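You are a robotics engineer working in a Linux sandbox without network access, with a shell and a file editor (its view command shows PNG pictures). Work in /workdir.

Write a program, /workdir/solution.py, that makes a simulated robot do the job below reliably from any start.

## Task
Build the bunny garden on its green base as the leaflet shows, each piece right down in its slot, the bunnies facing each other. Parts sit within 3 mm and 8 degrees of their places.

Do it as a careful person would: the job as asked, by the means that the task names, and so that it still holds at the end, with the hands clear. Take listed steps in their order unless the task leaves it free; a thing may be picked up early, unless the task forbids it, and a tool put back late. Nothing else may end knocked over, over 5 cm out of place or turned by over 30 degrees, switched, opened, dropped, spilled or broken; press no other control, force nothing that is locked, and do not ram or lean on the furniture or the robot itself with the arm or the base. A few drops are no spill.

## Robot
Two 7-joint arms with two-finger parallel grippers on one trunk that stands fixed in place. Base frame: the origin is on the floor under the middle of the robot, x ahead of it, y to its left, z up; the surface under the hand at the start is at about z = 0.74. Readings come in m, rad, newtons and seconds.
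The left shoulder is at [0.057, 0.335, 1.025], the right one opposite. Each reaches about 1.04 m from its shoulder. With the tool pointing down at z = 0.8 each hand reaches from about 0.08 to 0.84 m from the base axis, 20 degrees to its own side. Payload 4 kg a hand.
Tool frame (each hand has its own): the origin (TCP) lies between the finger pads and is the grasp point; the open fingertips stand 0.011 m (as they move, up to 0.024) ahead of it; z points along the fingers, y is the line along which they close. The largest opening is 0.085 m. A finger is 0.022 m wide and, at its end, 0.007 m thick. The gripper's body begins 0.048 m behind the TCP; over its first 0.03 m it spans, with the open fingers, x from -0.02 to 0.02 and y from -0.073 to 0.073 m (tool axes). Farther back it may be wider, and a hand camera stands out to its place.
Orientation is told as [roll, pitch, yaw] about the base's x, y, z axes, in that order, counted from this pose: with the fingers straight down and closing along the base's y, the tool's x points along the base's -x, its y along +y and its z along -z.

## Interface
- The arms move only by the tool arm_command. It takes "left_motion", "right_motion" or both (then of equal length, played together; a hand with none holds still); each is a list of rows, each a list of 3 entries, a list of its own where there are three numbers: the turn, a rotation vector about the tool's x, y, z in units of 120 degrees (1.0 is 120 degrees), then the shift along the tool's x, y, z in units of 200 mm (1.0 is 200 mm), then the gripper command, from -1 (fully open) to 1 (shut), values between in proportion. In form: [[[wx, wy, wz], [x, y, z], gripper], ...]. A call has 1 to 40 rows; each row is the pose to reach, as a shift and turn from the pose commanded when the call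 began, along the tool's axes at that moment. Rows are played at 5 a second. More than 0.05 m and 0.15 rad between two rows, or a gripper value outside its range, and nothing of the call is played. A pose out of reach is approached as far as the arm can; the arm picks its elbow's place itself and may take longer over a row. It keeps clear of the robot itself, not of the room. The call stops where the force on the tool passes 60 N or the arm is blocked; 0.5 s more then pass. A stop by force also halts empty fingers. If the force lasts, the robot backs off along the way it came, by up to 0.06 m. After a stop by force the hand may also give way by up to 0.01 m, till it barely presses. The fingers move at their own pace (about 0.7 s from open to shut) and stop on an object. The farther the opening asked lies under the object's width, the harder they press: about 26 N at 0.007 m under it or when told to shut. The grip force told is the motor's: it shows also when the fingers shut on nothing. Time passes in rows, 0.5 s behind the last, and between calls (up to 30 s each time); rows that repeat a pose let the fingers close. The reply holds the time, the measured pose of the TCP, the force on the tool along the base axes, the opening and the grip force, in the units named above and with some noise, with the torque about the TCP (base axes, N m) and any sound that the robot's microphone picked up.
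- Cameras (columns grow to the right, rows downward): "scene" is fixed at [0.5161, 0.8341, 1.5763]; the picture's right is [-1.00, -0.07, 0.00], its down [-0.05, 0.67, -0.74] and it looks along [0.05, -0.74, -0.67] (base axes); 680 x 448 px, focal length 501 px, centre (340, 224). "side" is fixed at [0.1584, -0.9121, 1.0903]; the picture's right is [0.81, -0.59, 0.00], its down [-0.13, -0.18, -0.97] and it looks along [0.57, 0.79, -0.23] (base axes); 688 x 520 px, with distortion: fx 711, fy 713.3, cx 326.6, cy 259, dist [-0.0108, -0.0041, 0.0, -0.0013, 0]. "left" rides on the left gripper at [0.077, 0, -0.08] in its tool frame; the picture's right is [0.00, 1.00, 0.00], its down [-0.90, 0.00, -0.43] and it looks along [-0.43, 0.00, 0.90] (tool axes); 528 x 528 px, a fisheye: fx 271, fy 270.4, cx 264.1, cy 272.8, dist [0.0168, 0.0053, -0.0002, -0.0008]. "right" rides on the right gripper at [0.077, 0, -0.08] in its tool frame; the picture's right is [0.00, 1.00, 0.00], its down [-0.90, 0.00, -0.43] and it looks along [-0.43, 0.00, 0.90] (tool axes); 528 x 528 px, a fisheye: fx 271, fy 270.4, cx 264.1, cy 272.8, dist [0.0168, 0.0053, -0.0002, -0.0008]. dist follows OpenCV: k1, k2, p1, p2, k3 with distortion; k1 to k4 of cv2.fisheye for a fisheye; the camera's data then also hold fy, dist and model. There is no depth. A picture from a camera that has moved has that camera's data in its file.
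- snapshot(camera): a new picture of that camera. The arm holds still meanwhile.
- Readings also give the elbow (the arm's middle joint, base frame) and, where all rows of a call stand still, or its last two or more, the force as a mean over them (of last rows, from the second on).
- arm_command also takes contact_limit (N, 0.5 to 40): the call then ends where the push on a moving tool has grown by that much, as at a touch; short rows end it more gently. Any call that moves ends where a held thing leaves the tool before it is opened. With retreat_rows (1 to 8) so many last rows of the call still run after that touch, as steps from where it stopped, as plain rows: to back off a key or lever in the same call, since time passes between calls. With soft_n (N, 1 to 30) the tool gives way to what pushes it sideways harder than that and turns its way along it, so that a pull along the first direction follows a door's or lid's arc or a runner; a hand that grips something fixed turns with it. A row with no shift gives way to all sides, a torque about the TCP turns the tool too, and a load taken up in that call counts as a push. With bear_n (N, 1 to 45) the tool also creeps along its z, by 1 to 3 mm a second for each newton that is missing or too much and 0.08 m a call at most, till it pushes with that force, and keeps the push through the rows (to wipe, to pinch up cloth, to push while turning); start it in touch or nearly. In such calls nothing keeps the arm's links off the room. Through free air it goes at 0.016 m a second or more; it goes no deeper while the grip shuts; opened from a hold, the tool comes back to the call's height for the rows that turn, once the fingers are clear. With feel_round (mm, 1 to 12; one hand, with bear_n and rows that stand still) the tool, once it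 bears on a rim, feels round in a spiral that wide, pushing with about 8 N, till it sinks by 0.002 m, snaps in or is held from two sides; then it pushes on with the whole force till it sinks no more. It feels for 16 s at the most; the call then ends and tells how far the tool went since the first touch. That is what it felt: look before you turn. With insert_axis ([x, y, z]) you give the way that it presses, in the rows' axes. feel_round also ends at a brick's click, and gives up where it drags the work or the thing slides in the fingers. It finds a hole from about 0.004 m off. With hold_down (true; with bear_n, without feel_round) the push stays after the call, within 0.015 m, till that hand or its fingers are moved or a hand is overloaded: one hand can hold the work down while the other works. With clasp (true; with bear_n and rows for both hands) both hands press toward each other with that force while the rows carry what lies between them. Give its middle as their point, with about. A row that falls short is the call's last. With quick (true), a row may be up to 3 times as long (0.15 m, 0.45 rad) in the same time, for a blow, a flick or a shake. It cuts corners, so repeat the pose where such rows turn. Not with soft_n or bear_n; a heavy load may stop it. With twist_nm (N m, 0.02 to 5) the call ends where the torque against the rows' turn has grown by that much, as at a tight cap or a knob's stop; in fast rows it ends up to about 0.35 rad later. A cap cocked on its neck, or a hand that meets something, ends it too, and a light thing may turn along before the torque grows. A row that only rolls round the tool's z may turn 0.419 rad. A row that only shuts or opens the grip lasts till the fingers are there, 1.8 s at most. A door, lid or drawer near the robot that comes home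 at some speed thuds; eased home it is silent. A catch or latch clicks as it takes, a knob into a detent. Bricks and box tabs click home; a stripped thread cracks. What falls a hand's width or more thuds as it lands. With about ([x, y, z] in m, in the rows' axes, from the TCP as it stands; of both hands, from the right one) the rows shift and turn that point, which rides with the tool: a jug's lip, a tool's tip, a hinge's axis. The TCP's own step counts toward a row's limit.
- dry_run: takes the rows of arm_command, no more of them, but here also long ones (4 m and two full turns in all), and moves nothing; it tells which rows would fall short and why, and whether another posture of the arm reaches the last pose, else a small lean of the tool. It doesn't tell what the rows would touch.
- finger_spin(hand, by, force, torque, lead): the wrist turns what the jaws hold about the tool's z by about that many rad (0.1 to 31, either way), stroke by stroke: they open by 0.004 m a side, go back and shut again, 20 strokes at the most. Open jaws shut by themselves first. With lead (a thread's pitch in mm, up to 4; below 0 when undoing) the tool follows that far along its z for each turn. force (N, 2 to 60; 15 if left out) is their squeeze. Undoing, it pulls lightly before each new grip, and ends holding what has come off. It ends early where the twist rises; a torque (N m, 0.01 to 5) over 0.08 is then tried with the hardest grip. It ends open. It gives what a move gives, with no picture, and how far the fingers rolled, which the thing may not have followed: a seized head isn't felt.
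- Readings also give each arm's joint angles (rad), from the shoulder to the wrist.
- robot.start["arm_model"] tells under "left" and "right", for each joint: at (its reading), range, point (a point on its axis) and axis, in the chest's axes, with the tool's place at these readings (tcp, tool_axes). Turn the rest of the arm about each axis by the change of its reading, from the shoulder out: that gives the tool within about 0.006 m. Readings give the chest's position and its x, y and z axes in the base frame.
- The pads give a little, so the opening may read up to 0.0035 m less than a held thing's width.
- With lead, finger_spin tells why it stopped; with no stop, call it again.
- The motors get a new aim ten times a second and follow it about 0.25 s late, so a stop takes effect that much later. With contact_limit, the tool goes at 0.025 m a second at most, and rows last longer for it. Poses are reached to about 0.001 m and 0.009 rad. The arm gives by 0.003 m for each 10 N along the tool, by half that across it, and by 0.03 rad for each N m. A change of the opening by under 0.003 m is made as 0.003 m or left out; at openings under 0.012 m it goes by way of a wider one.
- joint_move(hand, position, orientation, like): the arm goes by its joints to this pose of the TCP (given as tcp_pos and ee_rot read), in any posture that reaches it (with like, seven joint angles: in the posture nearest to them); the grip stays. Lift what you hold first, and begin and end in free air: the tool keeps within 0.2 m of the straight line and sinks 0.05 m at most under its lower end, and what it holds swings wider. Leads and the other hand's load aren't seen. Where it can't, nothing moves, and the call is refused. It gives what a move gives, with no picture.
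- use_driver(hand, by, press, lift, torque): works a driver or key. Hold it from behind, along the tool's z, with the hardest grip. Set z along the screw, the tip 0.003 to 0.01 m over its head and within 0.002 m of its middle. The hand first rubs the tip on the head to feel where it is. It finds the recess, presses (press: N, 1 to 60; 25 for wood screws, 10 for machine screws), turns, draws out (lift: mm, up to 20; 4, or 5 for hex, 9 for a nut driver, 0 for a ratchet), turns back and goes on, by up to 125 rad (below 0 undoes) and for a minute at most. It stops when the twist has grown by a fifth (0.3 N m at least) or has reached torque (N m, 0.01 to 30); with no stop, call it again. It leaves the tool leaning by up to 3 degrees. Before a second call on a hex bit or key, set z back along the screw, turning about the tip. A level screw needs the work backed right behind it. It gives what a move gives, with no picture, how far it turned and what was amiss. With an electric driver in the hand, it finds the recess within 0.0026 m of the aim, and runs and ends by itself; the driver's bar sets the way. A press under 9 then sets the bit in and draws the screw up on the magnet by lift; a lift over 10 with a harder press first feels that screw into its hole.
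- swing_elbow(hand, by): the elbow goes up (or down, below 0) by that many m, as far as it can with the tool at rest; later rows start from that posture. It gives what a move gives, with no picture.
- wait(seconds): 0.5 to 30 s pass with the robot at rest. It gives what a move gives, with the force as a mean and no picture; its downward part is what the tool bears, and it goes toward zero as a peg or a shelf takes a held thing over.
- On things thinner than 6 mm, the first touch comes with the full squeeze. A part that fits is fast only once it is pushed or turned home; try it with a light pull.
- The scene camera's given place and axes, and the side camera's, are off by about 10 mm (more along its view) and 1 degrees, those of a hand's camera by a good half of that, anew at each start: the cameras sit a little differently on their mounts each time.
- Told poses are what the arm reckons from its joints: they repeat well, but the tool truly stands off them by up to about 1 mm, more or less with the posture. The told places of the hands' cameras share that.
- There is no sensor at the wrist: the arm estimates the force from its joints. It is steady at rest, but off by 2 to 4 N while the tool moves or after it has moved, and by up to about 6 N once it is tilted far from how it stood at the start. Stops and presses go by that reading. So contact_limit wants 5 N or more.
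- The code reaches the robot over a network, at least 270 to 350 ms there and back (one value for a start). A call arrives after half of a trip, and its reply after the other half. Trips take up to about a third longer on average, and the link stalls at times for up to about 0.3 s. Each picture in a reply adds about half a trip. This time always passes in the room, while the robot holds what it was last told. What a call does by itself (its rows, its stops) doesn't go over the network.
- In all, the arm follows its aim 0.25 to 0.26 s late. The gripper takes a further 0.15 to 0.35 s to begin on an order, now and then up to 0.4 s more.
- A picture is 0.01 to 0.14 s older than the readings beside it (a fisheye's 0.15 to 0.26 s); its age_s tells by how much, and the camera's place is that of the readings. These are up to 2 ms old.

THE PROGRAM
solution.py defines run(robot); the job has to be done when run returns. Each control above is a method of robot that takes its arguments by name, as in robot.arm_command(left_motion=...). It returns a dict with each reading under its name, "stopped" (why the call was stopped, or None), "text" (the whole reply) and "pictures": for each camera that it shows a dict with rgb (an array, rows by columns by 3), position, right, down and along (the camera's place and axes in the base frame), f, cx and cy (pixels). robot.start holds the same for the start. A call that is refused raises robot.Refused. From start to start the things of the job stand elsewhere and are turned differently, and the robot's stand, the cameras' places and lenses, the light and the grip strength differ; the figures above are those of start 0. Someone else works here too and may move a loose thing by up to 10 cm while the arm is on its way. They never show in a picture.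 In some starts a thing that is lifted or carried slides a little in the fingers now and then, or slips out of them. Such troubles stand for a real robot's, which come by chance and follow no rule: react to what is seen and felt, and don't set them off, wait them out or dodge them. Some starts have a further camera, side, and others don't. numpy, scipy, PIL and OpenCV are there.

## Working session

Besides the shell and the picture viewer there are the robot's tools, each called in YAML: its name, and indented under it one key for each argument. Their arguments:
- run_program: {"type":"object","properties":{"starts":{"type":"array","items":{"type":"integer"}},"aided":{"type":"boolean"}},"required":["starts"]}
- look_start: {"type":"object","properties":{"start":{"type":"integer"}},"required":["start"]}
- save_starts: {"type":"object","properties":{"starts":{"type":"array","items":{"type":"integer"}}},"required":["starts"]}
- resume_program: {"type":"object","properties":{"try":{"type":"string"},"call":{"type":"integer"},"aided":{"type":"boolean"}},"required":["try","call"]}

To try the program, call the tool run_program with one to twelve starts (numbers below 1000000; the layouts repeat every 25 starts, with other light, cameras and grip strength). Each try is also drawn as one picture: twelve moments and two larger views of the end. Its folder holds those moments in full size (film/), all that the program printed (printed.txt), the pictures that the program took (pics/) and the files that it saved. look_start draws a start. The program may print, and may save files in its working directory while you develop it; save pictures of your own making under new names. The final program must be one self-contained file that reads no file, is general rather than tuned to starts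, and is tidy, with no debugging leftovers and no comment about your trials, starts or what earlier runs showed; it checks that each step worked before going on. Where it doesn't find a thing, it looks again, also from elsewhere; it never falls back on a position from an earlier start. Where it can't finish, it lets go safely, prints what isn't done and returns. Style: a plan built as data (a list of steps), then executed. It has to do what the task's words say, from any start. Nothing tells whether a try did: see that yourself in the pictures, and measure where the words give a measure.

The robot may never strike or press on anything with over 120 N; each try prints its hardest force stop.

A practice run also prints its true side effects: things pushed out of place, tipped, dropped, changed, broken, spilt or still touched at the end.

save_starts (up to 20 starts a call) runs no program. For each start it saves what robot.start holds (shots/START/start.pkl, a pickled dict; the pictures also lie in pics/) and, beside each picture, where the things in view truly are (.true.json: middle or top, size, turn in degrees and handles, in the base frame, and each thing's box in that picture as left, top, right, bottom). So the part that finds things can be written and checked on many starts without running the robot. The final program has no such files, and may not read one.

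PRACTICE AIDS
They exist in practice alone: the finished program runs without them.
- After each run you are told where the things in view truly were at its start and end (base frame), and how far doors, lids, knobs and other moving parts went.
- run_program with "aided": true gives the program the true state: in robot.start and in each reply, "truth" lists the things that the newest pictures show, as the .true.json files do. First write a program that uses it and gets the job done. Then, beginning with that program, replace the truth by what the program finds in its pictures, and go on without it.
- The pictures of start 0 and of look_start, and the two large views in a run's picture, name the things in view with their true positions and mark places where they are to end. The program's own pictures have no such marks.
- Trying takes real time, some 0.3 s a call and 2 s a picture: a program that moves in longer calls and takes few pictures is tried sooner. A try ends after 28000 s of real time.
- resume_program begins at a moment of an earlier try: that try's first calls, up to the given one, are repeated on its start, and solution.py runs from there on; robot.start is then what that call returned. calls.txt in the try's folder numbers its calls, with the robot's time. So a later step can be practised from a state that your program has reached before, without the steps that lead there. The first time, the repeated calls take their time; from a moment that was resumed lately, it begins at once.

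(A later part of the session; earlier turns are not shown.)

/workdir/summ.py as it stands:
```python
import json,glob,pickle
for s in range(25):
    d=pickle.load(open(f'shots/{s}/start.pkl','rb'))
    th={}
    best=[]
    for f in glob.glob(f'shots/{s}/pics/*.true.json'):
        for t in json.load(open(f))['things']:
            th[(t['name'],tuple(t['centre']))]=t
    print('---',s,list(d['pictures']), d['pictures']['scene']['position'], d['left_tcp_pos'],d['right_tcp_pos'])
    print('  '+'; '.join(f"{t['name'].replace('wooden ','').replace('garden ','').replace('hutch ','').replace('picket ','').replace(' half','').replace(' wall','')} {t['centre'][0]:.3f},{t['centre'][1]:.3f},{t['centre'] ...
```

View /workdir/view/m0.png

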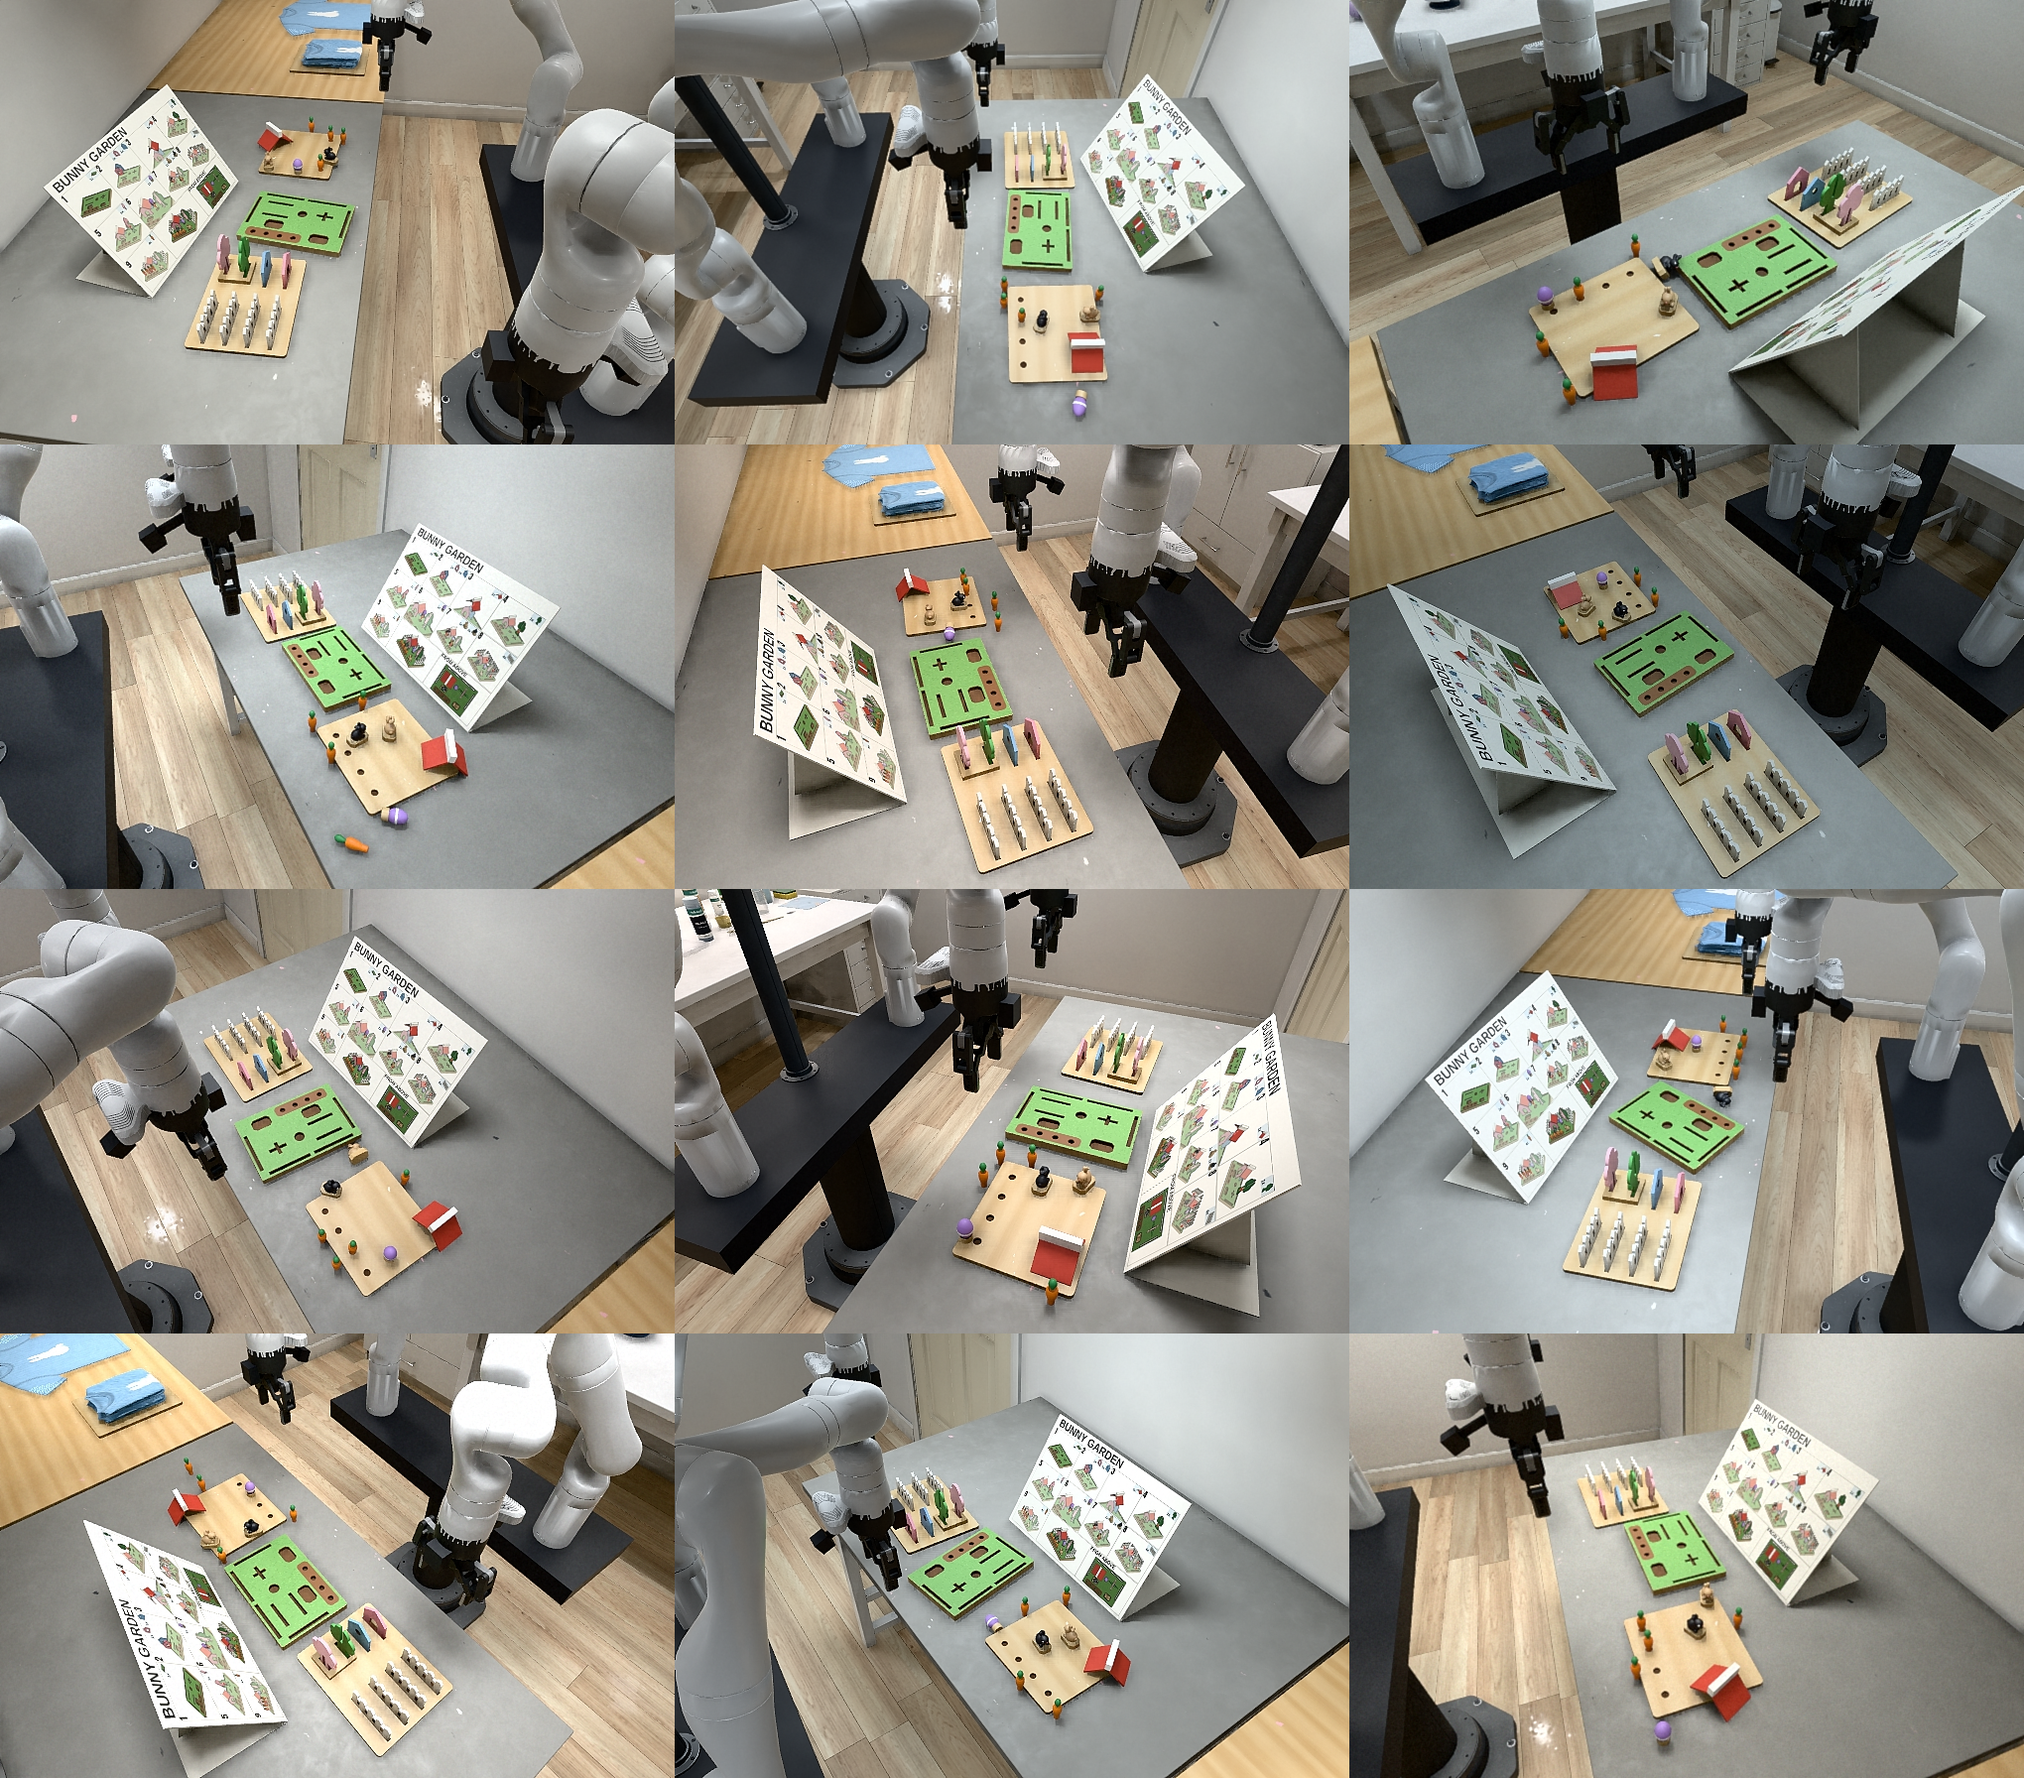

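```bash
cd /workdir; mkdir -p dev; cat > dev/lib0.py <<'E'
import numpy as np, pickle, time
from scipy.spatial.transform import Rotation as Rot
R0=np.diag([-1.,1,-1])
def rpy(r,p,y): return Rot.from_euler('xyz',[r,p,y]).as_matrix()@R0
class H:
    def __init__(s,robot):
        s.r=robot; s.last=robot.start; s.g={'left':-1,'right':-1}; s.n=0
    def pose(s,h): return np.array(s.last[h+'_tcp_pos']), rpy(*s.last[h+'_ee_rot'])
    def move(s,h,p,R,g=None,step=0.04,ang=0.14,hold=0,**kw):
        p0,R0_=s.pose(h)
        if g is not None: s.g[h]=g
        d=R0_.T@(np.array(p)-p0); w=Rot.from_matrix(R0_.T@R).as_rotvec()
        n=int(max(1,np.ceil(np.linalg.norm(d)/step),np.ceil(np.linalg.norm(w)/ang)))
        rows=[[list(w*k/n/np.radians(120)),list(d*k/n/0.2),s.g[h]] for k in range(1,n+1)]
        rows+= [rows[-1]]*hold
        t=time.time()
        s.last=s.r.arm_command(**{h+'_motion':rows},**kw)
        print('move',h,np.round(p,4),'->',s.last[h+'_tcp_pos'],s.last[h+'_ee_rot'],s.last['stopped'],'t',s.last['t'],'pics',list(s.last.get('pictures',{})),'real',round(time.time()-t,2))
        return s.last
    def snap(s,cam,name):
        t=time.time()
        r=s.r.snapshot(camera=cam)
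        print('snap',name,round(time.time()-t,2),[k for k in r])
        pickle.dump(r,open(f'{name}.pkl','wb'))
        return r
E
cat dev/lib0.py > solution.py; cat >> solution.py <<'E'
def run(robot):
    h=H(robot)
    # start 1
    h.move('left',[0.45,0.45,1.05],rpy(0,0,0))
    h.move('right',[0.70,-0.06,1.0],rpy(0,-0.5,0))
    print(h.last['text'])
    h.snap('right','leaf1')
    h.move('right',[0.83,-0.06,0.95],rpy(0,-0.5,0))
    h.snap('right','leaf2')
    h.move('right',[0.83,0.02,0.95],rpy(0,-0.5,0))
    h.snap('right','leaf3')
    h.move('right',[0.83,-0.14,0.95],rpy(0,-0.5,0))
    h.snap('right','leaf4')
    h.move('right',[0.68,-0.06,0.87],rpy(0,0.3,0))
    h.snap('right','base1')
    h.move('right',[0.68,-0.33,0.90],rpy(0,0.0,0))
    h.snap('right','tray1')
    h.move('right',[0.5,-0.33,1.0],rpy(0,0.0,0))
    h.move('left',[0.58,0.2,0.95],rpy(0,0,0))
    h.move('left',[0.56,0.2,0.86],rpy(0,-0.5,0))
    h.snap('left','rack1')
    h.move('left',[0.58,0.2,0.95],rpy(0,0,0))
E
```

```text
(no output)
```

run_program:
  starts: [1]
  aided: true

```text
start 1: the program ran to its end; ended at 31 s after 18 calls; force stops 0; side effects: none; picture: runs/004_start1/film.png
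truly, at the start (base frame, m): garden base middle [0.634, -0.06, 0.75], turned -95.0 degrees; picket fence middle [0.585, 0.278, 0.771], turned -90.0 degrees; picket fence middle [0.629, 0.278, 0.771], turned -90.0 degrees; picket fence middle [0.673, 0.278, 0.771], turned -90.0 degrees; picket fence middle [0.717, 0.278, 0.771], turned -90.0 degrees; hutch door wall middle [0.585, 0.144, 0.782], turned -90.0 degrees; hutch window wall middle [0.629, 0.144, 0.782], turned -90.0 degrees; hutch roof middle [0.71, -0.393, 0.776], turned -90.0 degrees; green tree half middle [0.673, 0.144, 0.799], turned -90.0 degrees; pink tree half middle [0.717, 0.144, 0.799], turned -90.0 degrees; wooden carrot middle [0.541, -0.279, 0.769], turned 55.0 degrees; wooden carrot middle [0.58, -0.316, 0.772], turned -90.0 degrees; wooden carrot middle [0.543, -0.236, 0.769], turned 121.0 degrees; wooden carrot middle [0.759, -0.264, 0.769], turned -19.0 degrees; black garden bunny middle [0.623, -0.328, 0.775], turned -112.0 degrees; beige garden bunny middle [0.732, -0.313, 0.775], turned 1.0 degrees
truly, at the end (base frame, m): garden base middle [0.634, -0.06, 0.75], turned -95.0 degrees; picket fence middle [0.585, 0.278, 0.771], turned -90.0 degrees; picket fence middle [0.629, 0.278, 0.771], turned -90.0 degrees; picket fence middle [0.673, 0.278, 0.771], turned -90.0 degrees; picket fence middle [0.717, 0.278, 0.771], turned -90.0 degrees; hutch door wall middle [0.585, 0.144, 0.782], turned -90.0 degrees; hutch window wall middle [0.629, 0.144, 0.782], turned -90.0 degrees; hutch roof middle [0.71, -0.393, 0.776], turned -90.0 degrees; green tree half middle [0.673, 0.144, 0.799], turned -90.0 degrees; pink tree half middle [0.717, 0.144, 0.799], turned -90.0 degrees; wooden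 carrot middle [0.541, -0.279, 0.769], turned 55.0 degrees; wooden carrot middle [0.58, -0.316, 0.772], turned -90.0 degrees; wooden carrot middle [0.543, -0.236, 0.769], turned 121.0 degrees; wooden carrot middle [0.759, -0.264, 0.769], turned -19.0 degrees; black garden bunny middle [0.623, -0.328, 0.775], turned -112.0 degrees; beige garden bunny middle [0.732, -0.313, 0.775], turned 1.0 degrees
move left [0.45 0.45 1.05] -> [0.4507, 0.449, 1.0499] [0.0, 0.001, 0.0] None t 2.9 pics [] real 2.47
move right [ 0.7  -0.06  1.  ] -> [0.6994, -0.0594, 0.9991] [-0.005, -0.492, 0.003] None t 5.3 pics [] real 2.14
t: 5.3
left_tcp_pos: [0.4506, 0.449, 1.0499]
left_ee_rot: [0.0, 0.001, 0.0]
left_contact_force: [2.0, 0.3, -0.8]
left_moment: [-0.1, 0.37, -0.14]
left_finger_gap: 0.0852
left_grip_force: 0.0
left_joint angles: [-1.077, 0.492, -1.215, 1.536, 0.463, 1.436, 2.981]
left_elbow: [0.1429, 0.5053, 1.399]
right_tcp_pos: [0.6994, -0.0594, 0.9991]
right_ee_rot: [-0.005, -0.492, 0.003]
right_contact_force: [2.7, 0.0, -0.2]
right_moment: [0.17, 0.18, -0.1]
right_finger_gap: 0.0852
right_grip_force: 0.1
right_joint angles: [0.119, 0.81, -0.845, 1.152, 1.002, 1.124, 2.131]
right_elbow: [0.36, -0.3019, 1.319]
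right joints allow a turn about the tool's z of: [6.283, -1.047]
chest position: [0.0, -0.0001, 1.0248]
chest axes: [[1.0, 0.0001, 0.0], [-0.0001, 1.0, 0.0], [0.0, 0.0, 1.0]]
snap leaf1 1.26 ['stopped', 'text', 'taken', 'truth', 'pictures']
move right [ 0.83 -0.06  0.95] -> [0.8303, -0.0604, 0.9495] [0.002, -0.503, 0.0] None t 7.7 pics [] real 1.21
snap leaf2 1.01 ['stopped', 'text', 'taken', 'truth', 'pictures']
move right [0.83 0.02 0.95] -> [0.828, 0.0191, 0.9514] [0.005, -0.51, 0.0] None t 10.1 pics [] real 3.35
snap leaf3 1.09 ['stopped', 'text', 'taken', 'truth', 'pictures']
move right [ 0.83 -0.14  0.95] -> [0.8316, -0.1375, 0.9498] [-0.005, -0.496, -0.002] None t 13.3 pics [] real 4.78
snap leaf4 1.05 ['stopped', 'text', 'taken', 'truth', 'pictures']
move right [ 0.68 -0.06  0.87] -> [0.7456, -0.0945, 0.9055] [0.005, -0.049, 0.0] None t 15.9 pics [] real 2.58
snap base1 1.07 ['stopped', 'text', 'taken', 'truth', 'pictures']
move right [ 0.68 -0.33  0.9 ] -> [0.6798, -0.3308, 0.9014] [-0.001, -0.005, 0.003] None t 19.2 pics [] real 2.29
snap tray1 1.04 ['stopped', 'text', 'taken', 'truth', 'pictures']
move right [ 0.5  -0.33  1.  ] -> [0.5008, -0.3292, 1.0008] [-0.003, 0.002, -0.003] None t 22.6 pics [] real 2.21
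move left [0.58 0.2  0.95] -> [0.579, 0.2019, 0.9503] [0.0, 0.001, 0.0] None t 25.8 pics [] real 2.04
move left [0.56 0.2  0.86] -> [0.5605, 0.1987, 0.8596] [0.0, -0.501, 0.002] None t 28.5 pics [] real 1.82
snap rack1 1.01 ['stopped', 'text', 'taken', 'truth', 'pictures']
move left [0.58 0.2  0.95] -> [0.5804, 0.1997, 0.9505] [0.0, -0.003, -0.003] None t 31.0 pics [] real 1.3
```

```bash
cd /workdir; ls -R runs/004_start1; cat runs/004_start1/calls.txt; python3 -c "
from PIL import Image
import glob
fs=sorted(glob.glob('runs/004_start1/pics/*.png'))
print(fs)
"
```

```text
runs/004_start1:
base1.pkl
calls.txt
film
film.png
leaf1.pkl
leaf2.pkl
leaf3.pkl
leaf4.pkl
pics
printed.txt
rack1.pkl
solution.py
tray1.pkl

runs/004_start1/film:
00_0s.png
01_5s.png
02_5s.png
03_10s.png
04_10s.png
05_16s.png
06_16s.png
07_23s.png
08_23s.png
09_28s.png
10_28s.png
11_31s.png

runs/004_start1/pics:
000_left.json
000_left.png
000_right.json
000_right.png
000_scene.json
000_scene.png
000_side.json
000_side.png
004_right.json
004_right.png
006_right.json
006_right.png
008_right.json
008_right.png
011_right.json
011_right.png
014_right.json
014_right.png
016_right.json
016_right.png
022_left.json
022_left.png
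1 2.9 s arm_command
2 5.3 s arm_command
3 5.7 s snapshot
4 7.7 s arm_command
5 8.1 s snapshot
6 10.1 s arm_command
7 10.4 s snapshot
8 13.3 s arm_command
9 13.7 s snapshot
10 15.9 s arm_command
11 16.3 s snapshot
12 19.2 s arm_command
13 19.6 s snapshot
14 22.6 s arm_command
15 25.8 s arm_command
16 28.5 s arm_command
17 28.8 s snapshot
18 31.0 s arm_command
['runs/004_start1/pics/000_left.png', 'runs/004_start1/pics/000_right.png', 'runs/004_start1/pics/000_scene.png', 'runs/004_start1/pics/000_side.png', 'runs/004_start1/pics/004_right.png', 'runs/004_start1/pics/006_right.png', 'runs/004_start1/pics/008_right.png', 'runs/004_start1/pics/011_right.png', 'runs/004_start1/pics/014_right.png', 'runs/004_start1/pics/016_right.png', 'runs/004_start1/pics/022_left.png']
```

```bash
cd /workdir; cat > dev/rect.py <<'E'
import numpy as np, cv2, pickle
def project(p,X):
    X=np.asarray(X,float)
    d=X-np.array(p['position']); x=d@np.array(p['right']); y=d@np.array(p['down']); z=d@np.array(p['along'])
    if p.get('model')=='fisheye':
        r=np.hypot(x,y); th=np.arctan2(r,z); k=p['dist']; t2=th*th
        s=th*(1+t2*(k[0]+t2*(k[1]+t2*(k[2]+t2*k[3]))))/np.maximum(r,1e-9)
        return np.stack([p['cx']+p['f']*x*s,p['cy']+p['fy']*y*s],-1)
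    x=x/z;y=y/z
    return np.stack([p['cx']+p['f']*x,p['cy']+p.get('fy',p['f'])*y],-1)
def plane(p,o,u,v,w,h,res):
    a,b=np.meshgrid((np.arange(w)-w/2+.5)*res,(np.arange(h)-h/2+.5)*res)
    X=np.array(o)+a[...,None]*np.array(u)+b[...,None]*np.array(v)
    m=project(p,X).astype(np.float32)
    return cv2.remap(p['rgb'],m[...,0],m[...,1],cv2.INTER_CUBIC)
def load(f):
    r=pickle.load(open(f,'rb')); return list(r['pictures'].values())[0]
def save(f,im): cv2.imwrite(f,np.ascontiguousarray(im[...,::-1]))
E
python3 -c "
import sys; sys.path.insert(0,'dev')
from rect import *
ims=[load(f'runs/004_start1/{n}.pkl')['rgb'] for n in ['leaf1','leaf2','base1','tray1','rack1','leaf4']]
save('view/a.png',np.vstack([np.hstack(ims[:3]),np.hstack(ims[3:])])[::1])
"
```

```text
(no output)
```

View /workdir/view/a.png

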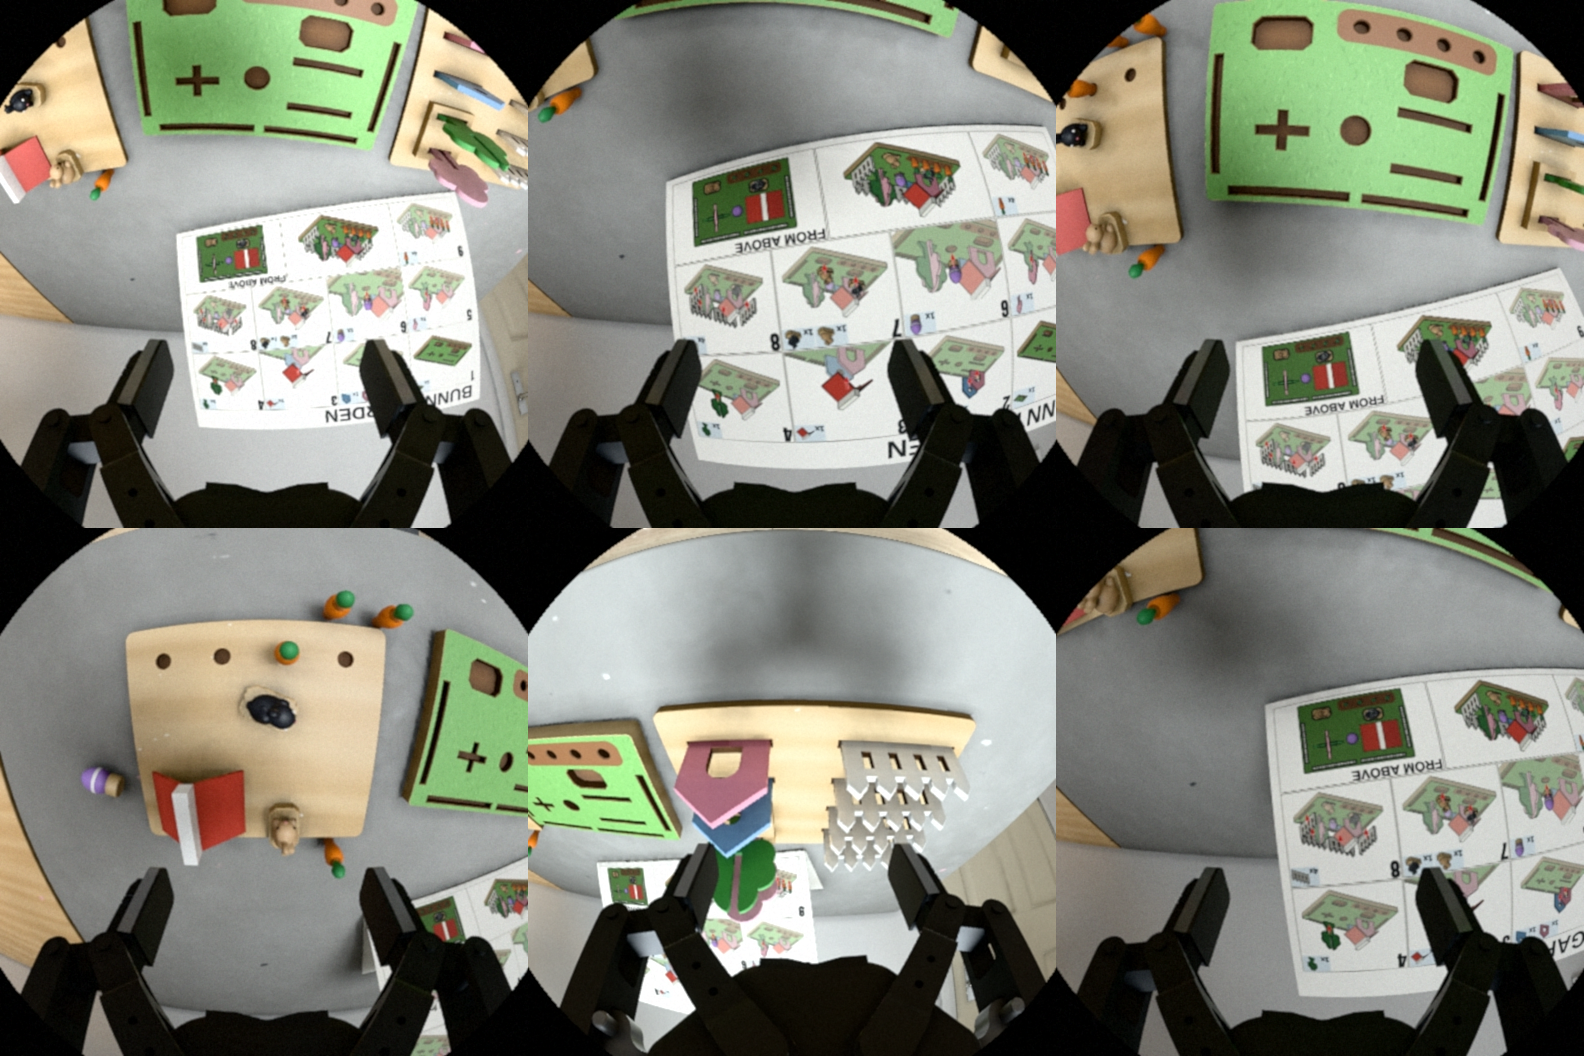

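```bash
cd /workdir; cat >> dev/rect.py <<'E'
def ray(p,uv):
    uv=np.asarray(uv,float)
    x=(uv[...,0]-p['cx'])/p['f']; y=(uv[...,1]-p['cy'])/p.get('fy',p['f'])
    if p.get('model')=='fisheye':
        rd=np.hypot(x,y); th=rd.copy(); k=p['dist']
        for _ in range(8):
            t2=th*th; th=rd/(1+t2*(k[0]+t2*(k[1]+t2*(k[2]+t2*k[3]))))
        s=np.sin(th)/np.maximum(rd,1e-9); v=np.stack([x*s,y*s,np.cos(th)],-1)
    else:
        v=np.stack([x,y,np.ones_like(x)],-1); v/=np.linalg.norm(v,axis=-1,keepdims=True)
    return v@np.array([p['right'],p['down'],p['along']])
def tri(ps,uvs):
    A=np.zeros((3,3));b=np.zeros(3)
    for p,uv in zip(ps,uvs):
        d=ray(p,uv); M=np.eye(3)-np.outer(d,d); A+=M; b+=M@np.array(p['position'])
    return np.linalg.solve(A,b)
def onz(p,uv,z):
    d=ray(p,uv); c=np.array(p['position']); return c+d*((z-c[2])/d[...,2])[...,None]
E
python3 -c "
import sys; sys.path.insert(0,'dev')
from rect import *
a,b,c=[load(f'runs/004_start1/{n}.pkl') for n in ['leaf1','leaf2','leaf4']]
BR=tri([a,b,c],[(177,235),(667-528,182),(1266-1056,705-528)])
TR=tri([a,b,c],[(199,427),(697-528,459),(1299-1056,995-528)])
s=pickle.load(open('shots/1/start.pkl','rb'))['pictures']['scene']
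BL=tri([a,s],[(457,193),(410,160)]); TL=tri([a,s],[(480,398),(477,75)])
print(BR,TR,BL,TL)
u=BR-BL; print(np.linalg.norm(u)); u/=np.linalg.norm(u); v=BR-TR; print(np.linalg.norm(v)); v/=np.linalg.norm(v); print(u,v)
l3=load('runs/004_start1/leaf3.pkl')
o=(BR+TR+BL+TL)/4
save('view/a.png',np.hstack([plane(p,o,u,v,900,760,0.0004) for p in (l3,b)]))
"
```

```text
[ 0.87825879 -0.1920606   0.75388087] [ 1.02409129 -0.1578249   1.00896354] [0.79172561 0.22634062 0.71519268] [0.91362933 0.22317892 1.0017186 ]
0.429003896693075
0.2958147527564762
[ 0.20170722 -0.97528535  0.09018144] [-0.49298589 -0.11573356 -0.86230543]
```

View /workdir/view/a.png

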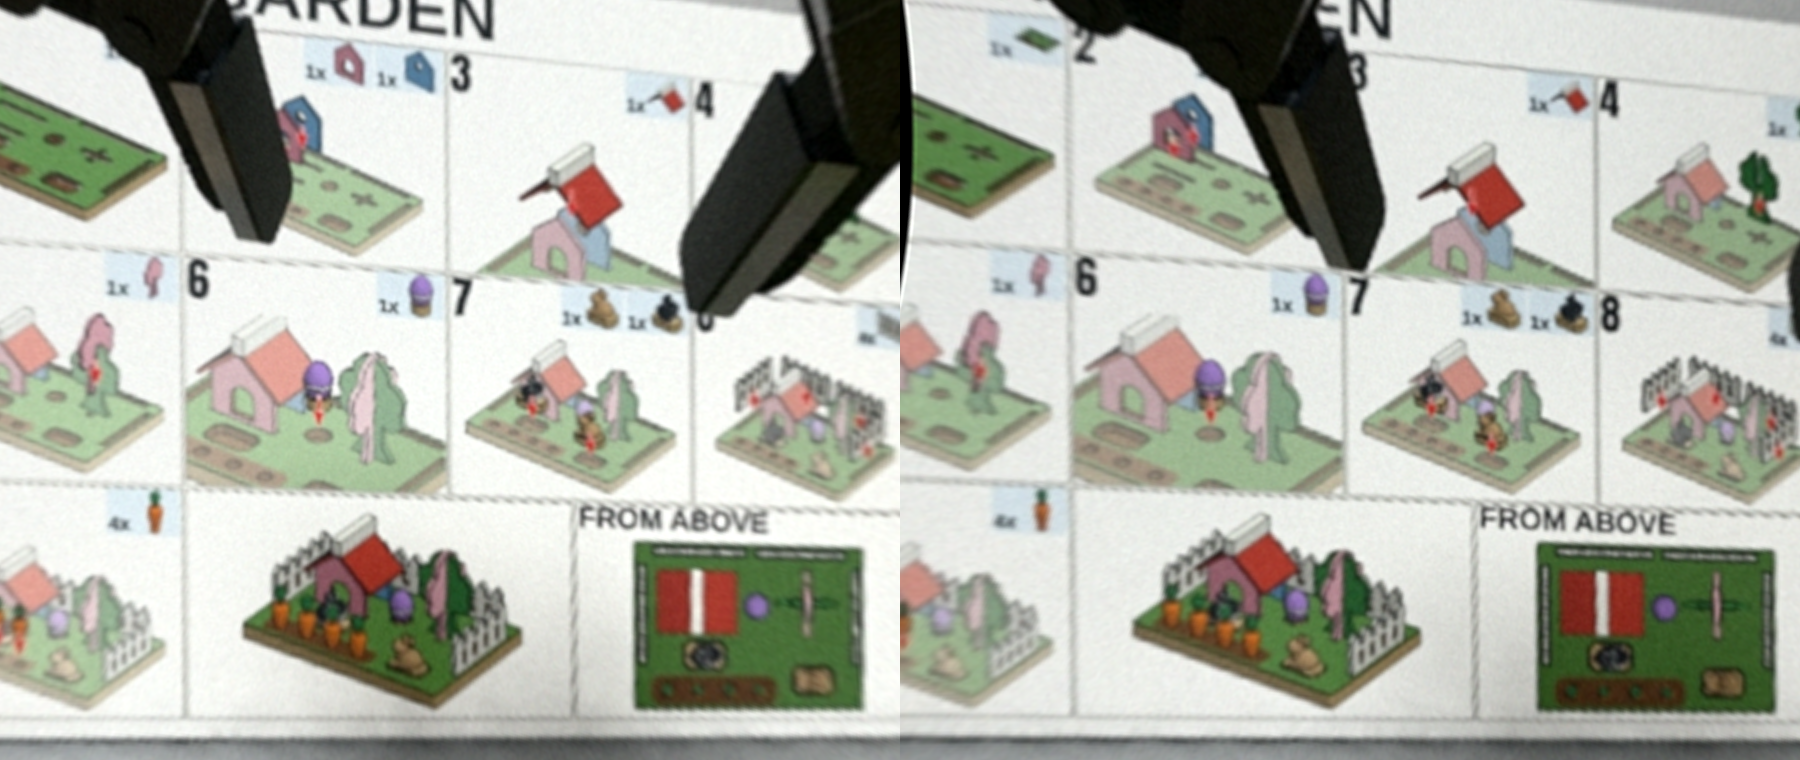

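```bash
cd /workdir
cat > dev/lib1.py <<'E'
import numpy as np, pickle, time
from scipy.spatial.transform import Rotation as Rot
DOWN=np.diag([-1.,1,-1])
UP=np.array([0,0,1.])
SH={'left':np.array([.06,.33,1.0248]),'right':np.array([.06,-.33,1.0248])}
L1,L2,L3=.4208,.3143,.3095
def unit(v): return v/np.maximum(np.linalg.norm(v,axis=-1,keepdims=True),1e-12)
def pose(p,R=np.eye(3)):
    T=np.eye(4);T[:3,:3]=R;T[:3,3]=p;return T
def rpy(r,p,y): return Rot.from_euler('xyz',[r,p,y]).as_matrix()@DOWN
def forearm(h,W):
    a=W-SH[h]; d=min(np.linalg.norm(a),.734); a=unit(a)
    l=(L1*L1-L2*L2+d*d)/(2*d); r=np.sqrt(max(L1*L1-l*l,0))
    u=unit(UP-a*a[2]); s=np.cross(u,a)*(1 if h=='left' else -1)
    E=SH[h]+a*l+r*(u*np.cos(.35)+s*np.sin(.35))
    return unit(W-E)
def coords(h,T):
    z=T[:3,2];W=T[:3,3]-L3*z;f=forearm(h,W);e=unit(f-z*(f@z))
    return W,z,np.arctan2(T[:3,0]@np.cross(z,e),T[:3,0]@e)
def fromc(h,W,z,q):
    f=forearm(h,W);e=unit(f-z*(f@z));x=e*np.cos(q)+np.cross(z,e)*np.sin(q)
    return pose(W+L3*z,np.stack([x,np.cross(z,x),z],1))
def reach(h,T): return np.linalg.norm(T[:3,3]-L3*T[:3,2]-SH[h])
def tool(p,az,lean,spin=0):
    "lean toward azimuth az (fingers point that way); spin 0: camera on the az side"
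    R=Rot.from_euler('z',az).as_matrix()@Rot.from_euler('y',-lean).as_matrix()@np.diag([1.,-1,-1])@Rot.from_euler('z',spin).as_matrix()
    return pose(p,R)
def lookat(target,dist,az,el,roll=0):
    "camera looks along azimuth az, el below horizon"
    a=np.array([np.cos(az)*np.cos(el),np.sin(az)*np.cos(el),-np.sin(el)])
    r=np.array([-np.sin(az),np.cos(az),0]);d=np.cross(a,r)
    C=np.stack([r,d,a],1)@Rot.from_euler('z',roll).as_matrix()
    M=np.stack([[0,1,0],[-.9023,0,-.4311],[-.4311,0,.9023]],1)
    R=C@M.T
    return pose(np.array(target)-a*dist-R@np.array([.078,0,-.079]),R)
class H:
    def __init__(s,robot):
        s.r=robot; s.last=robot.start; s.g={'left':-1,'right':-1}; s.cmd={h:s.pose(h) for h in SH}; s.shots={}
    def pose(s,h): return pose(s.last[h+'_tcp_pos'],rpy(*s.last[h+'_ee_rot']))
    def play(s,h,Ts,**kw):
        for i in range(0,len(Ts),40):
            I=np.linalg.inv(s.cmd[h]); rows=[]
            for T in Ts[i:i+40]:
                D=I@T; rows.append([list(Rot.from_matrix(D[:3,:3]).as_rotvec()/np.radians(120)),list(D[:3,3]/.2),s.g[h]])
            t=time.time()
            s.last=s.r.arm_command(**{h+'_motion':rows},**kw); s.cmd[h]=T
            M=s.pose(h); e=(M[:3,3]-T[:3,3])*1000; er=Rot.from_matrix(M[:3,:3]@T[:3,:3].T).as_rotvec()
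            extra=[l for l in s.last['text'].split('\n') if not l.startswith(('t:','left_','right_','chest'))]
            print(h,len(rows),np.round(T[:3,3],3),'err',np.round(e,1),np.round(er,3),'reach %.3f q7 %.2f/%.2f'%(reach(h,T),coords(h,T)[2],s.last[h+'_joint angles'][6]),'F',s.last[h+'_contact_force'],'gap',s.last[h+'_finger_gap'],s.last['stopped'],'t',s.last['t'],'real %.1f'%(time.time()-t),extra)
            if s.last['stopped'] or np.linalg.norm(e)>8: s.cmd[h]=M; return False
        return True
    def sample(s,fn,step,ang):
        n=1
        while True:
            Ts=[fn(k/n) for k in range(n+1)]
            if all(np.linalg.norm(a[:3,3]-b[:3,3])<=step and Rot.from_matrix(a[:3,:3].T@b[:3,:3]).magnitude()<=ang for a,b in zip(Ts,Ts[1:])): return Ts[1:]
            n+=1
    def go(s,h,T,step=.045,ang=.14,**kw):
        A=s.cmd[h];a=coords(h,A);b=coords(h,T)
        def fn(k):
            P=fromc(h,a[0]*(1-k)+b[0]*k,unit(a[1]*(1-k)+b[1]*k),a[2]*(1-k)+b[2]*k)
            P[2,3]=max(P[2,3],A[2,3]*(1-k)+T[2,3]*k); return P
        return s.play(h,s.sample(fn,step,ang),**kw)
    def line(s,h,T,step=.03,ang=.14,**kw):
        A=s.cmd[h];w=Rot.from_matrix(A[:3,:3].T@T[:3,:3]).as_rotvec()
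        return s.play(h,s.sample(lambda k:pose(A[:3,3]*(1-k)+T[:3,3]*k,A[:3,:3]@Rot.from_rotvec(w*k).as_matrix()),step,ang),**kw)
    def shift(s,h,d,**kw):
        T=s.cmd[h].copy();T[:3,3]+=d;return s.line(h,T,**kw)
    def grip(s,h,gap):
        s.g[h]=float(np.clip(1-2*gap/.085,-1,1)); s.play(h,[s.cmd[h]])
    def snap(s,cam,name):
        r=s.r.snapshot(camera=cam); p=dict(r['pictures'][cam]); p['cam']=cam; p['read']={k:v for k,v in s.last.items() if k not in('pictures','text')}
        s.shots[name]=p
    def save(s): pickle.dump(s.shots,open('shots.pkl','wb'))
E
cat dev/lib1.py > solution.py; cat >> solution.py <<'E'
def run(robot):
    h=H(robot)
    try: job(h)
    finally: h.save()
def job(h):
    r=np.radians
    h.go('left',tool([.45,.5,1.02],0,0))
    B=np.array([.634,-.06,.76]); k=0
    for off,d,az,el,roll in [((0,0),.2,0,90,0),((0,0),.2,30,80,40),((0,0),.2,30,80,90),((0,0),.22,30,55,70),((0,0),.2,30,80,-40),((0,0),.2,30,80,-90),((0,0),.22,90,60,0),((0,0),.22,-30,60,0),
                           ((0.03,-.06),.14,0,90,0),((0.03,.06),.14,30,85,0),((-0.04,.06),.14,0,90,0),((-0.04,-.06),.14,0,90,0)]:
        T=lookat(B+[*off,0],d,r(az),r(el),r(roll))
        print('view',k,np.round(T[:3,3],3),round(reach('right',T),3),np.round(T[:3,2],2))
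        if reach('right',T)<.73 and T[2,3]>.80:
            if k==0: h.go('right',pose(T[:3,3]+[-.05,0,.08],T[:3,:3]))
            h.go('right',T); h.snap('right',f'rb{k}')
        k+=1
    h.shift('right',[0,0,.05])
    for d in [(.001,0,0),(.001,0,0),(-.001,0,0),(-.001,0,0),(0,.0005,0),(0,.0005,0),(0,-.0005,0),(0,-.0005,0),(0,0,-.01),(0,0,-.01),(0,0,.02)]:
        h.shift('right',np.array(d))
    h.go('right',tool([.5,-.4,1.0],0,0))
    k=0
    for off,d,az,el,roll in [((0,0),.24,-30,80,0),((0,0),.24,-30,70,40),((0,0),.24,-30,60,80),((0,0),.24,-30,70,-40),((0,0),.24,-30,60,-80),((0,0),.24,-80,55,0),((0,0),.24,10,55,0)]:
        T=lookat(B+[*off,0],d,r(az),r(el),r(roll))
        print('view',k,np.round(T[:3,3],3),round(reach('left',T),3),np.round(T[:3,2],2))
        if reach('left',T)<.73 and T[2,3]>.88:
            h.go('left',T); h.snap('left',f'lb{k}')
        k+=1
    # the right gripper seen by the left camera
    h.go('left',tool([.45,.3,1.0],-r(45),r(20)))
    G=np.array([.5,-.05,1.05])
    h.go('right',tool(G-[0,0,.07],r(90),0))
    h.go('left',lookat(G,.27,r(-90),r(35)))
    for spin in (0,90):
        h.go('right',tool(G-[0,0,.07],r(90-spin),0))
        for gap in (.085,.04,.01):
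            h.grip('right',gap); h.snap('left',f'g{spin}_{int(gap*1000)}'); h.snap('right',f'own{spin}_{int(gap*1000)}')
E
python3 - <<'E'
exec(open('/workdir/dev/lib1.py').read())
r=np.radians
T=lookat([.5,-.05,1.05],.27,r(-90),r(35)); print(T, reach('left',T), coords('left',T))
T=lookat([.634,-.06,.76],.2,0,r(90)); print(T, reach('right',T), coords('right',T))
E
```

```text
[[-5.33134348e-17  1.00000000e+00  3.01172543e-17  5.00000000e-01]
 [ 8.70674465e-01  6.12323400e-17 -4.91852088e-01  6.44021288e-02]
 [-4.91852088e-01  0.00000000e+00 -8.70674465e-01  1.17444682e+00]
 [ 0.00000000e+00  0.00000000e+00  0.00000000e+00  1.00000000e+00]] 0.6181542893126393 (array([0.5       , 0.21663035, 1.44392056]), array([ 3.01172543e-17, -4.91852088e-01, -8.70674465e-01]), np.float64(-2.0313100246216536))
[[-0.9023     0.        -0.4311     0.6703225]
 [ 0.         1.         0.        -0.06     ]
 [ 0.4311     0.        -0.9023     0.8550925]
 [ 0.         0.         0.         1.       ]] 0.798788563221285 (array([ 0.80374795, -0.06      ,  1.13435435]), array([-0.4311,  0.    , -0.9023]), np.float64(-2.7226503555447072))
```

```bash
cd /workdir; sed -i 's/r=np.array(\[-np.sin(az),np.cos(az),0\]);d=np.cross(a,r)/r=np.array([np.sin(az),-np.cos(az),0]);d=np.cross(a,r)/' dev/lib1.py solution.py
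python3 - <<'E'
exec(open('/workdir/dev/lib1.py').read())
np.set_printoptions(precision=3,suppress=True)
r=np.radians
for el in (20,35):
  T=lookat([.5,-.05,1.05],.25,r(-90),r(el)); print(T[:3,3],T[:3,2], reach('left',T), coords('left',T))
B=np.array([.634,-.06,.76])
for off,d,az,el,roll in [((0,0),.2,0,90,0),((0,0),.2,30,80,40),((0,0),.2,30,90,90),((0,0),.22,30,70,70),((0,0),.2,30,80,-40),((0,0),.2,30,90,-90),((0,0),.22,70,70,0),((0,0),.22,-30,70,0),((0,0),.22,30,110,0),
                           ((0.03,-.06),.14,0,90,0),((0.03,.06),.14,30,95,0),((-0.04,.06),.14,0,95,0),((-0.04,-.06),.14,0,90,0)]:
        T=lookat(B+[*off,0],d,r(az),r(el),r(roll))
        print('view',np.round(T[:3,3],3),round(reach('right',T),3),np.round(T[:3,2],2),coords('right',T)[2])
for off,d,az,el,roll in [((0,0),.24,-30,90,0),((0,0),.24,-30,80,40),((0,0),.24,-30,70,80),((0,0),.24,-30,80,-40),((0,0),.24,-30,70,-80),((0,0),.26,-80,75,0),((0,0),.26,10,75,0)]:
        T=lookat(B+[*off,0],d,r(az),r(el),r(roll))
        print('view',np.round(T[:3,3],3),round(reach('left',T),3),np.round(T[:3,2],2),coords('left',T)[2])
E
```

```text
[0.5   0.099 1.065] [ 0.    -0.995  0.096] 0.4467868762652791 (array([0.5  , 0.407, 1.036]), array([ 0.   , -0.995,  0.096]), np.float64(2.6131480343714477))
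[0.5   0.09  1.103] [ 0.    -0.986 -0.164] 0.46325469781536166 (array([0.5  , 0.395, 1.154]), array([ 0.   , -0.986, -0.164]), np.float64(2.285969919617251))
view [ 0.598 -0.06   0.855] 0.498 [ 0.43  0.   -0.9 ] 1.4090180410815376
view [ 0.584 -0.062  0.849] 0.45 [ 0.56  0.   -0.83] 2.0727029737722744
view [ 0.616 -0.029  0.855] 0.652 [ 0.22 -0.37 -0.9 ] 2.060572506009895
view [ 0.573 -0.056  0.864] 0.463 [ 0.59 -0.13 -0.8 ] 2.624440118654089
view [ 0.608 -0.102  0.849] 0.475 [ 0.28  0.48 -0.83] -1.3713482128501444
view [ 0.652 -0.091  0.855] 0.679 [-0.22  0.37 -0.9 ] -1.8491763758626478
view [ 0.609 -0.129  0.856] 0.476 [ 0.24  0.67 -0.7 ] -2.020845201208259
view [ 0.57  -0.023  0.856] 0.527 [ 0.62 -0.36 -0.7 ] 2.300007901272218
view [ 0.639 -0.057  0.881] 0.631 [ 0.08  0.05 -1.  ] 0.1334944741783714
view [ 0.628 -0.12   0.795] 0.485 [ 0.43  0.   -0.9 ] 1.4861544052966713
view [ 0.635 -0.017  0.798] 0.55 [ 0.3   0.18 -0.94] 0.47546632883836154
view [0.561 0.    0.798] 0.517 [ 0.35  0.   -0.94] 1.4623174376851835
view [ 0.558 -0.12   0.795] 0.423 [ 0.43  0.   -0.9 ] 1.8038468132139447
view [ 0.603 -0.042  0.895] 0.546 [ 0.37 -0.22 -0.9 ] -0.6139629985246045
view [ 0.602 -0.014  0.888] 0.51 [ 0.28 -0.48 -0.83] 0.8389372217257335
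view [ 0.607 -0.003  0.885] 0.548 [ 0.12 -0.56 -0.82] 1.8931933793023237
view [ 0.578 -0.055  0.888] 0.531 [ 0.56 -0.   -0.83] -1.8626483884564604
view [ 0.571 -0.065  0.885] 0.578 [ 0.54  0.18 -0.82] -2.5000301109676224
view [0.621 0.014 0.9  ] 0.55 [ 0.11 -0.64 -0.76] 1.5047053939740929
view [ 0.56  -0.073  0.9  ] 0.543 [ 0.64  0.11 -0.76] -1.9440451093902862
```

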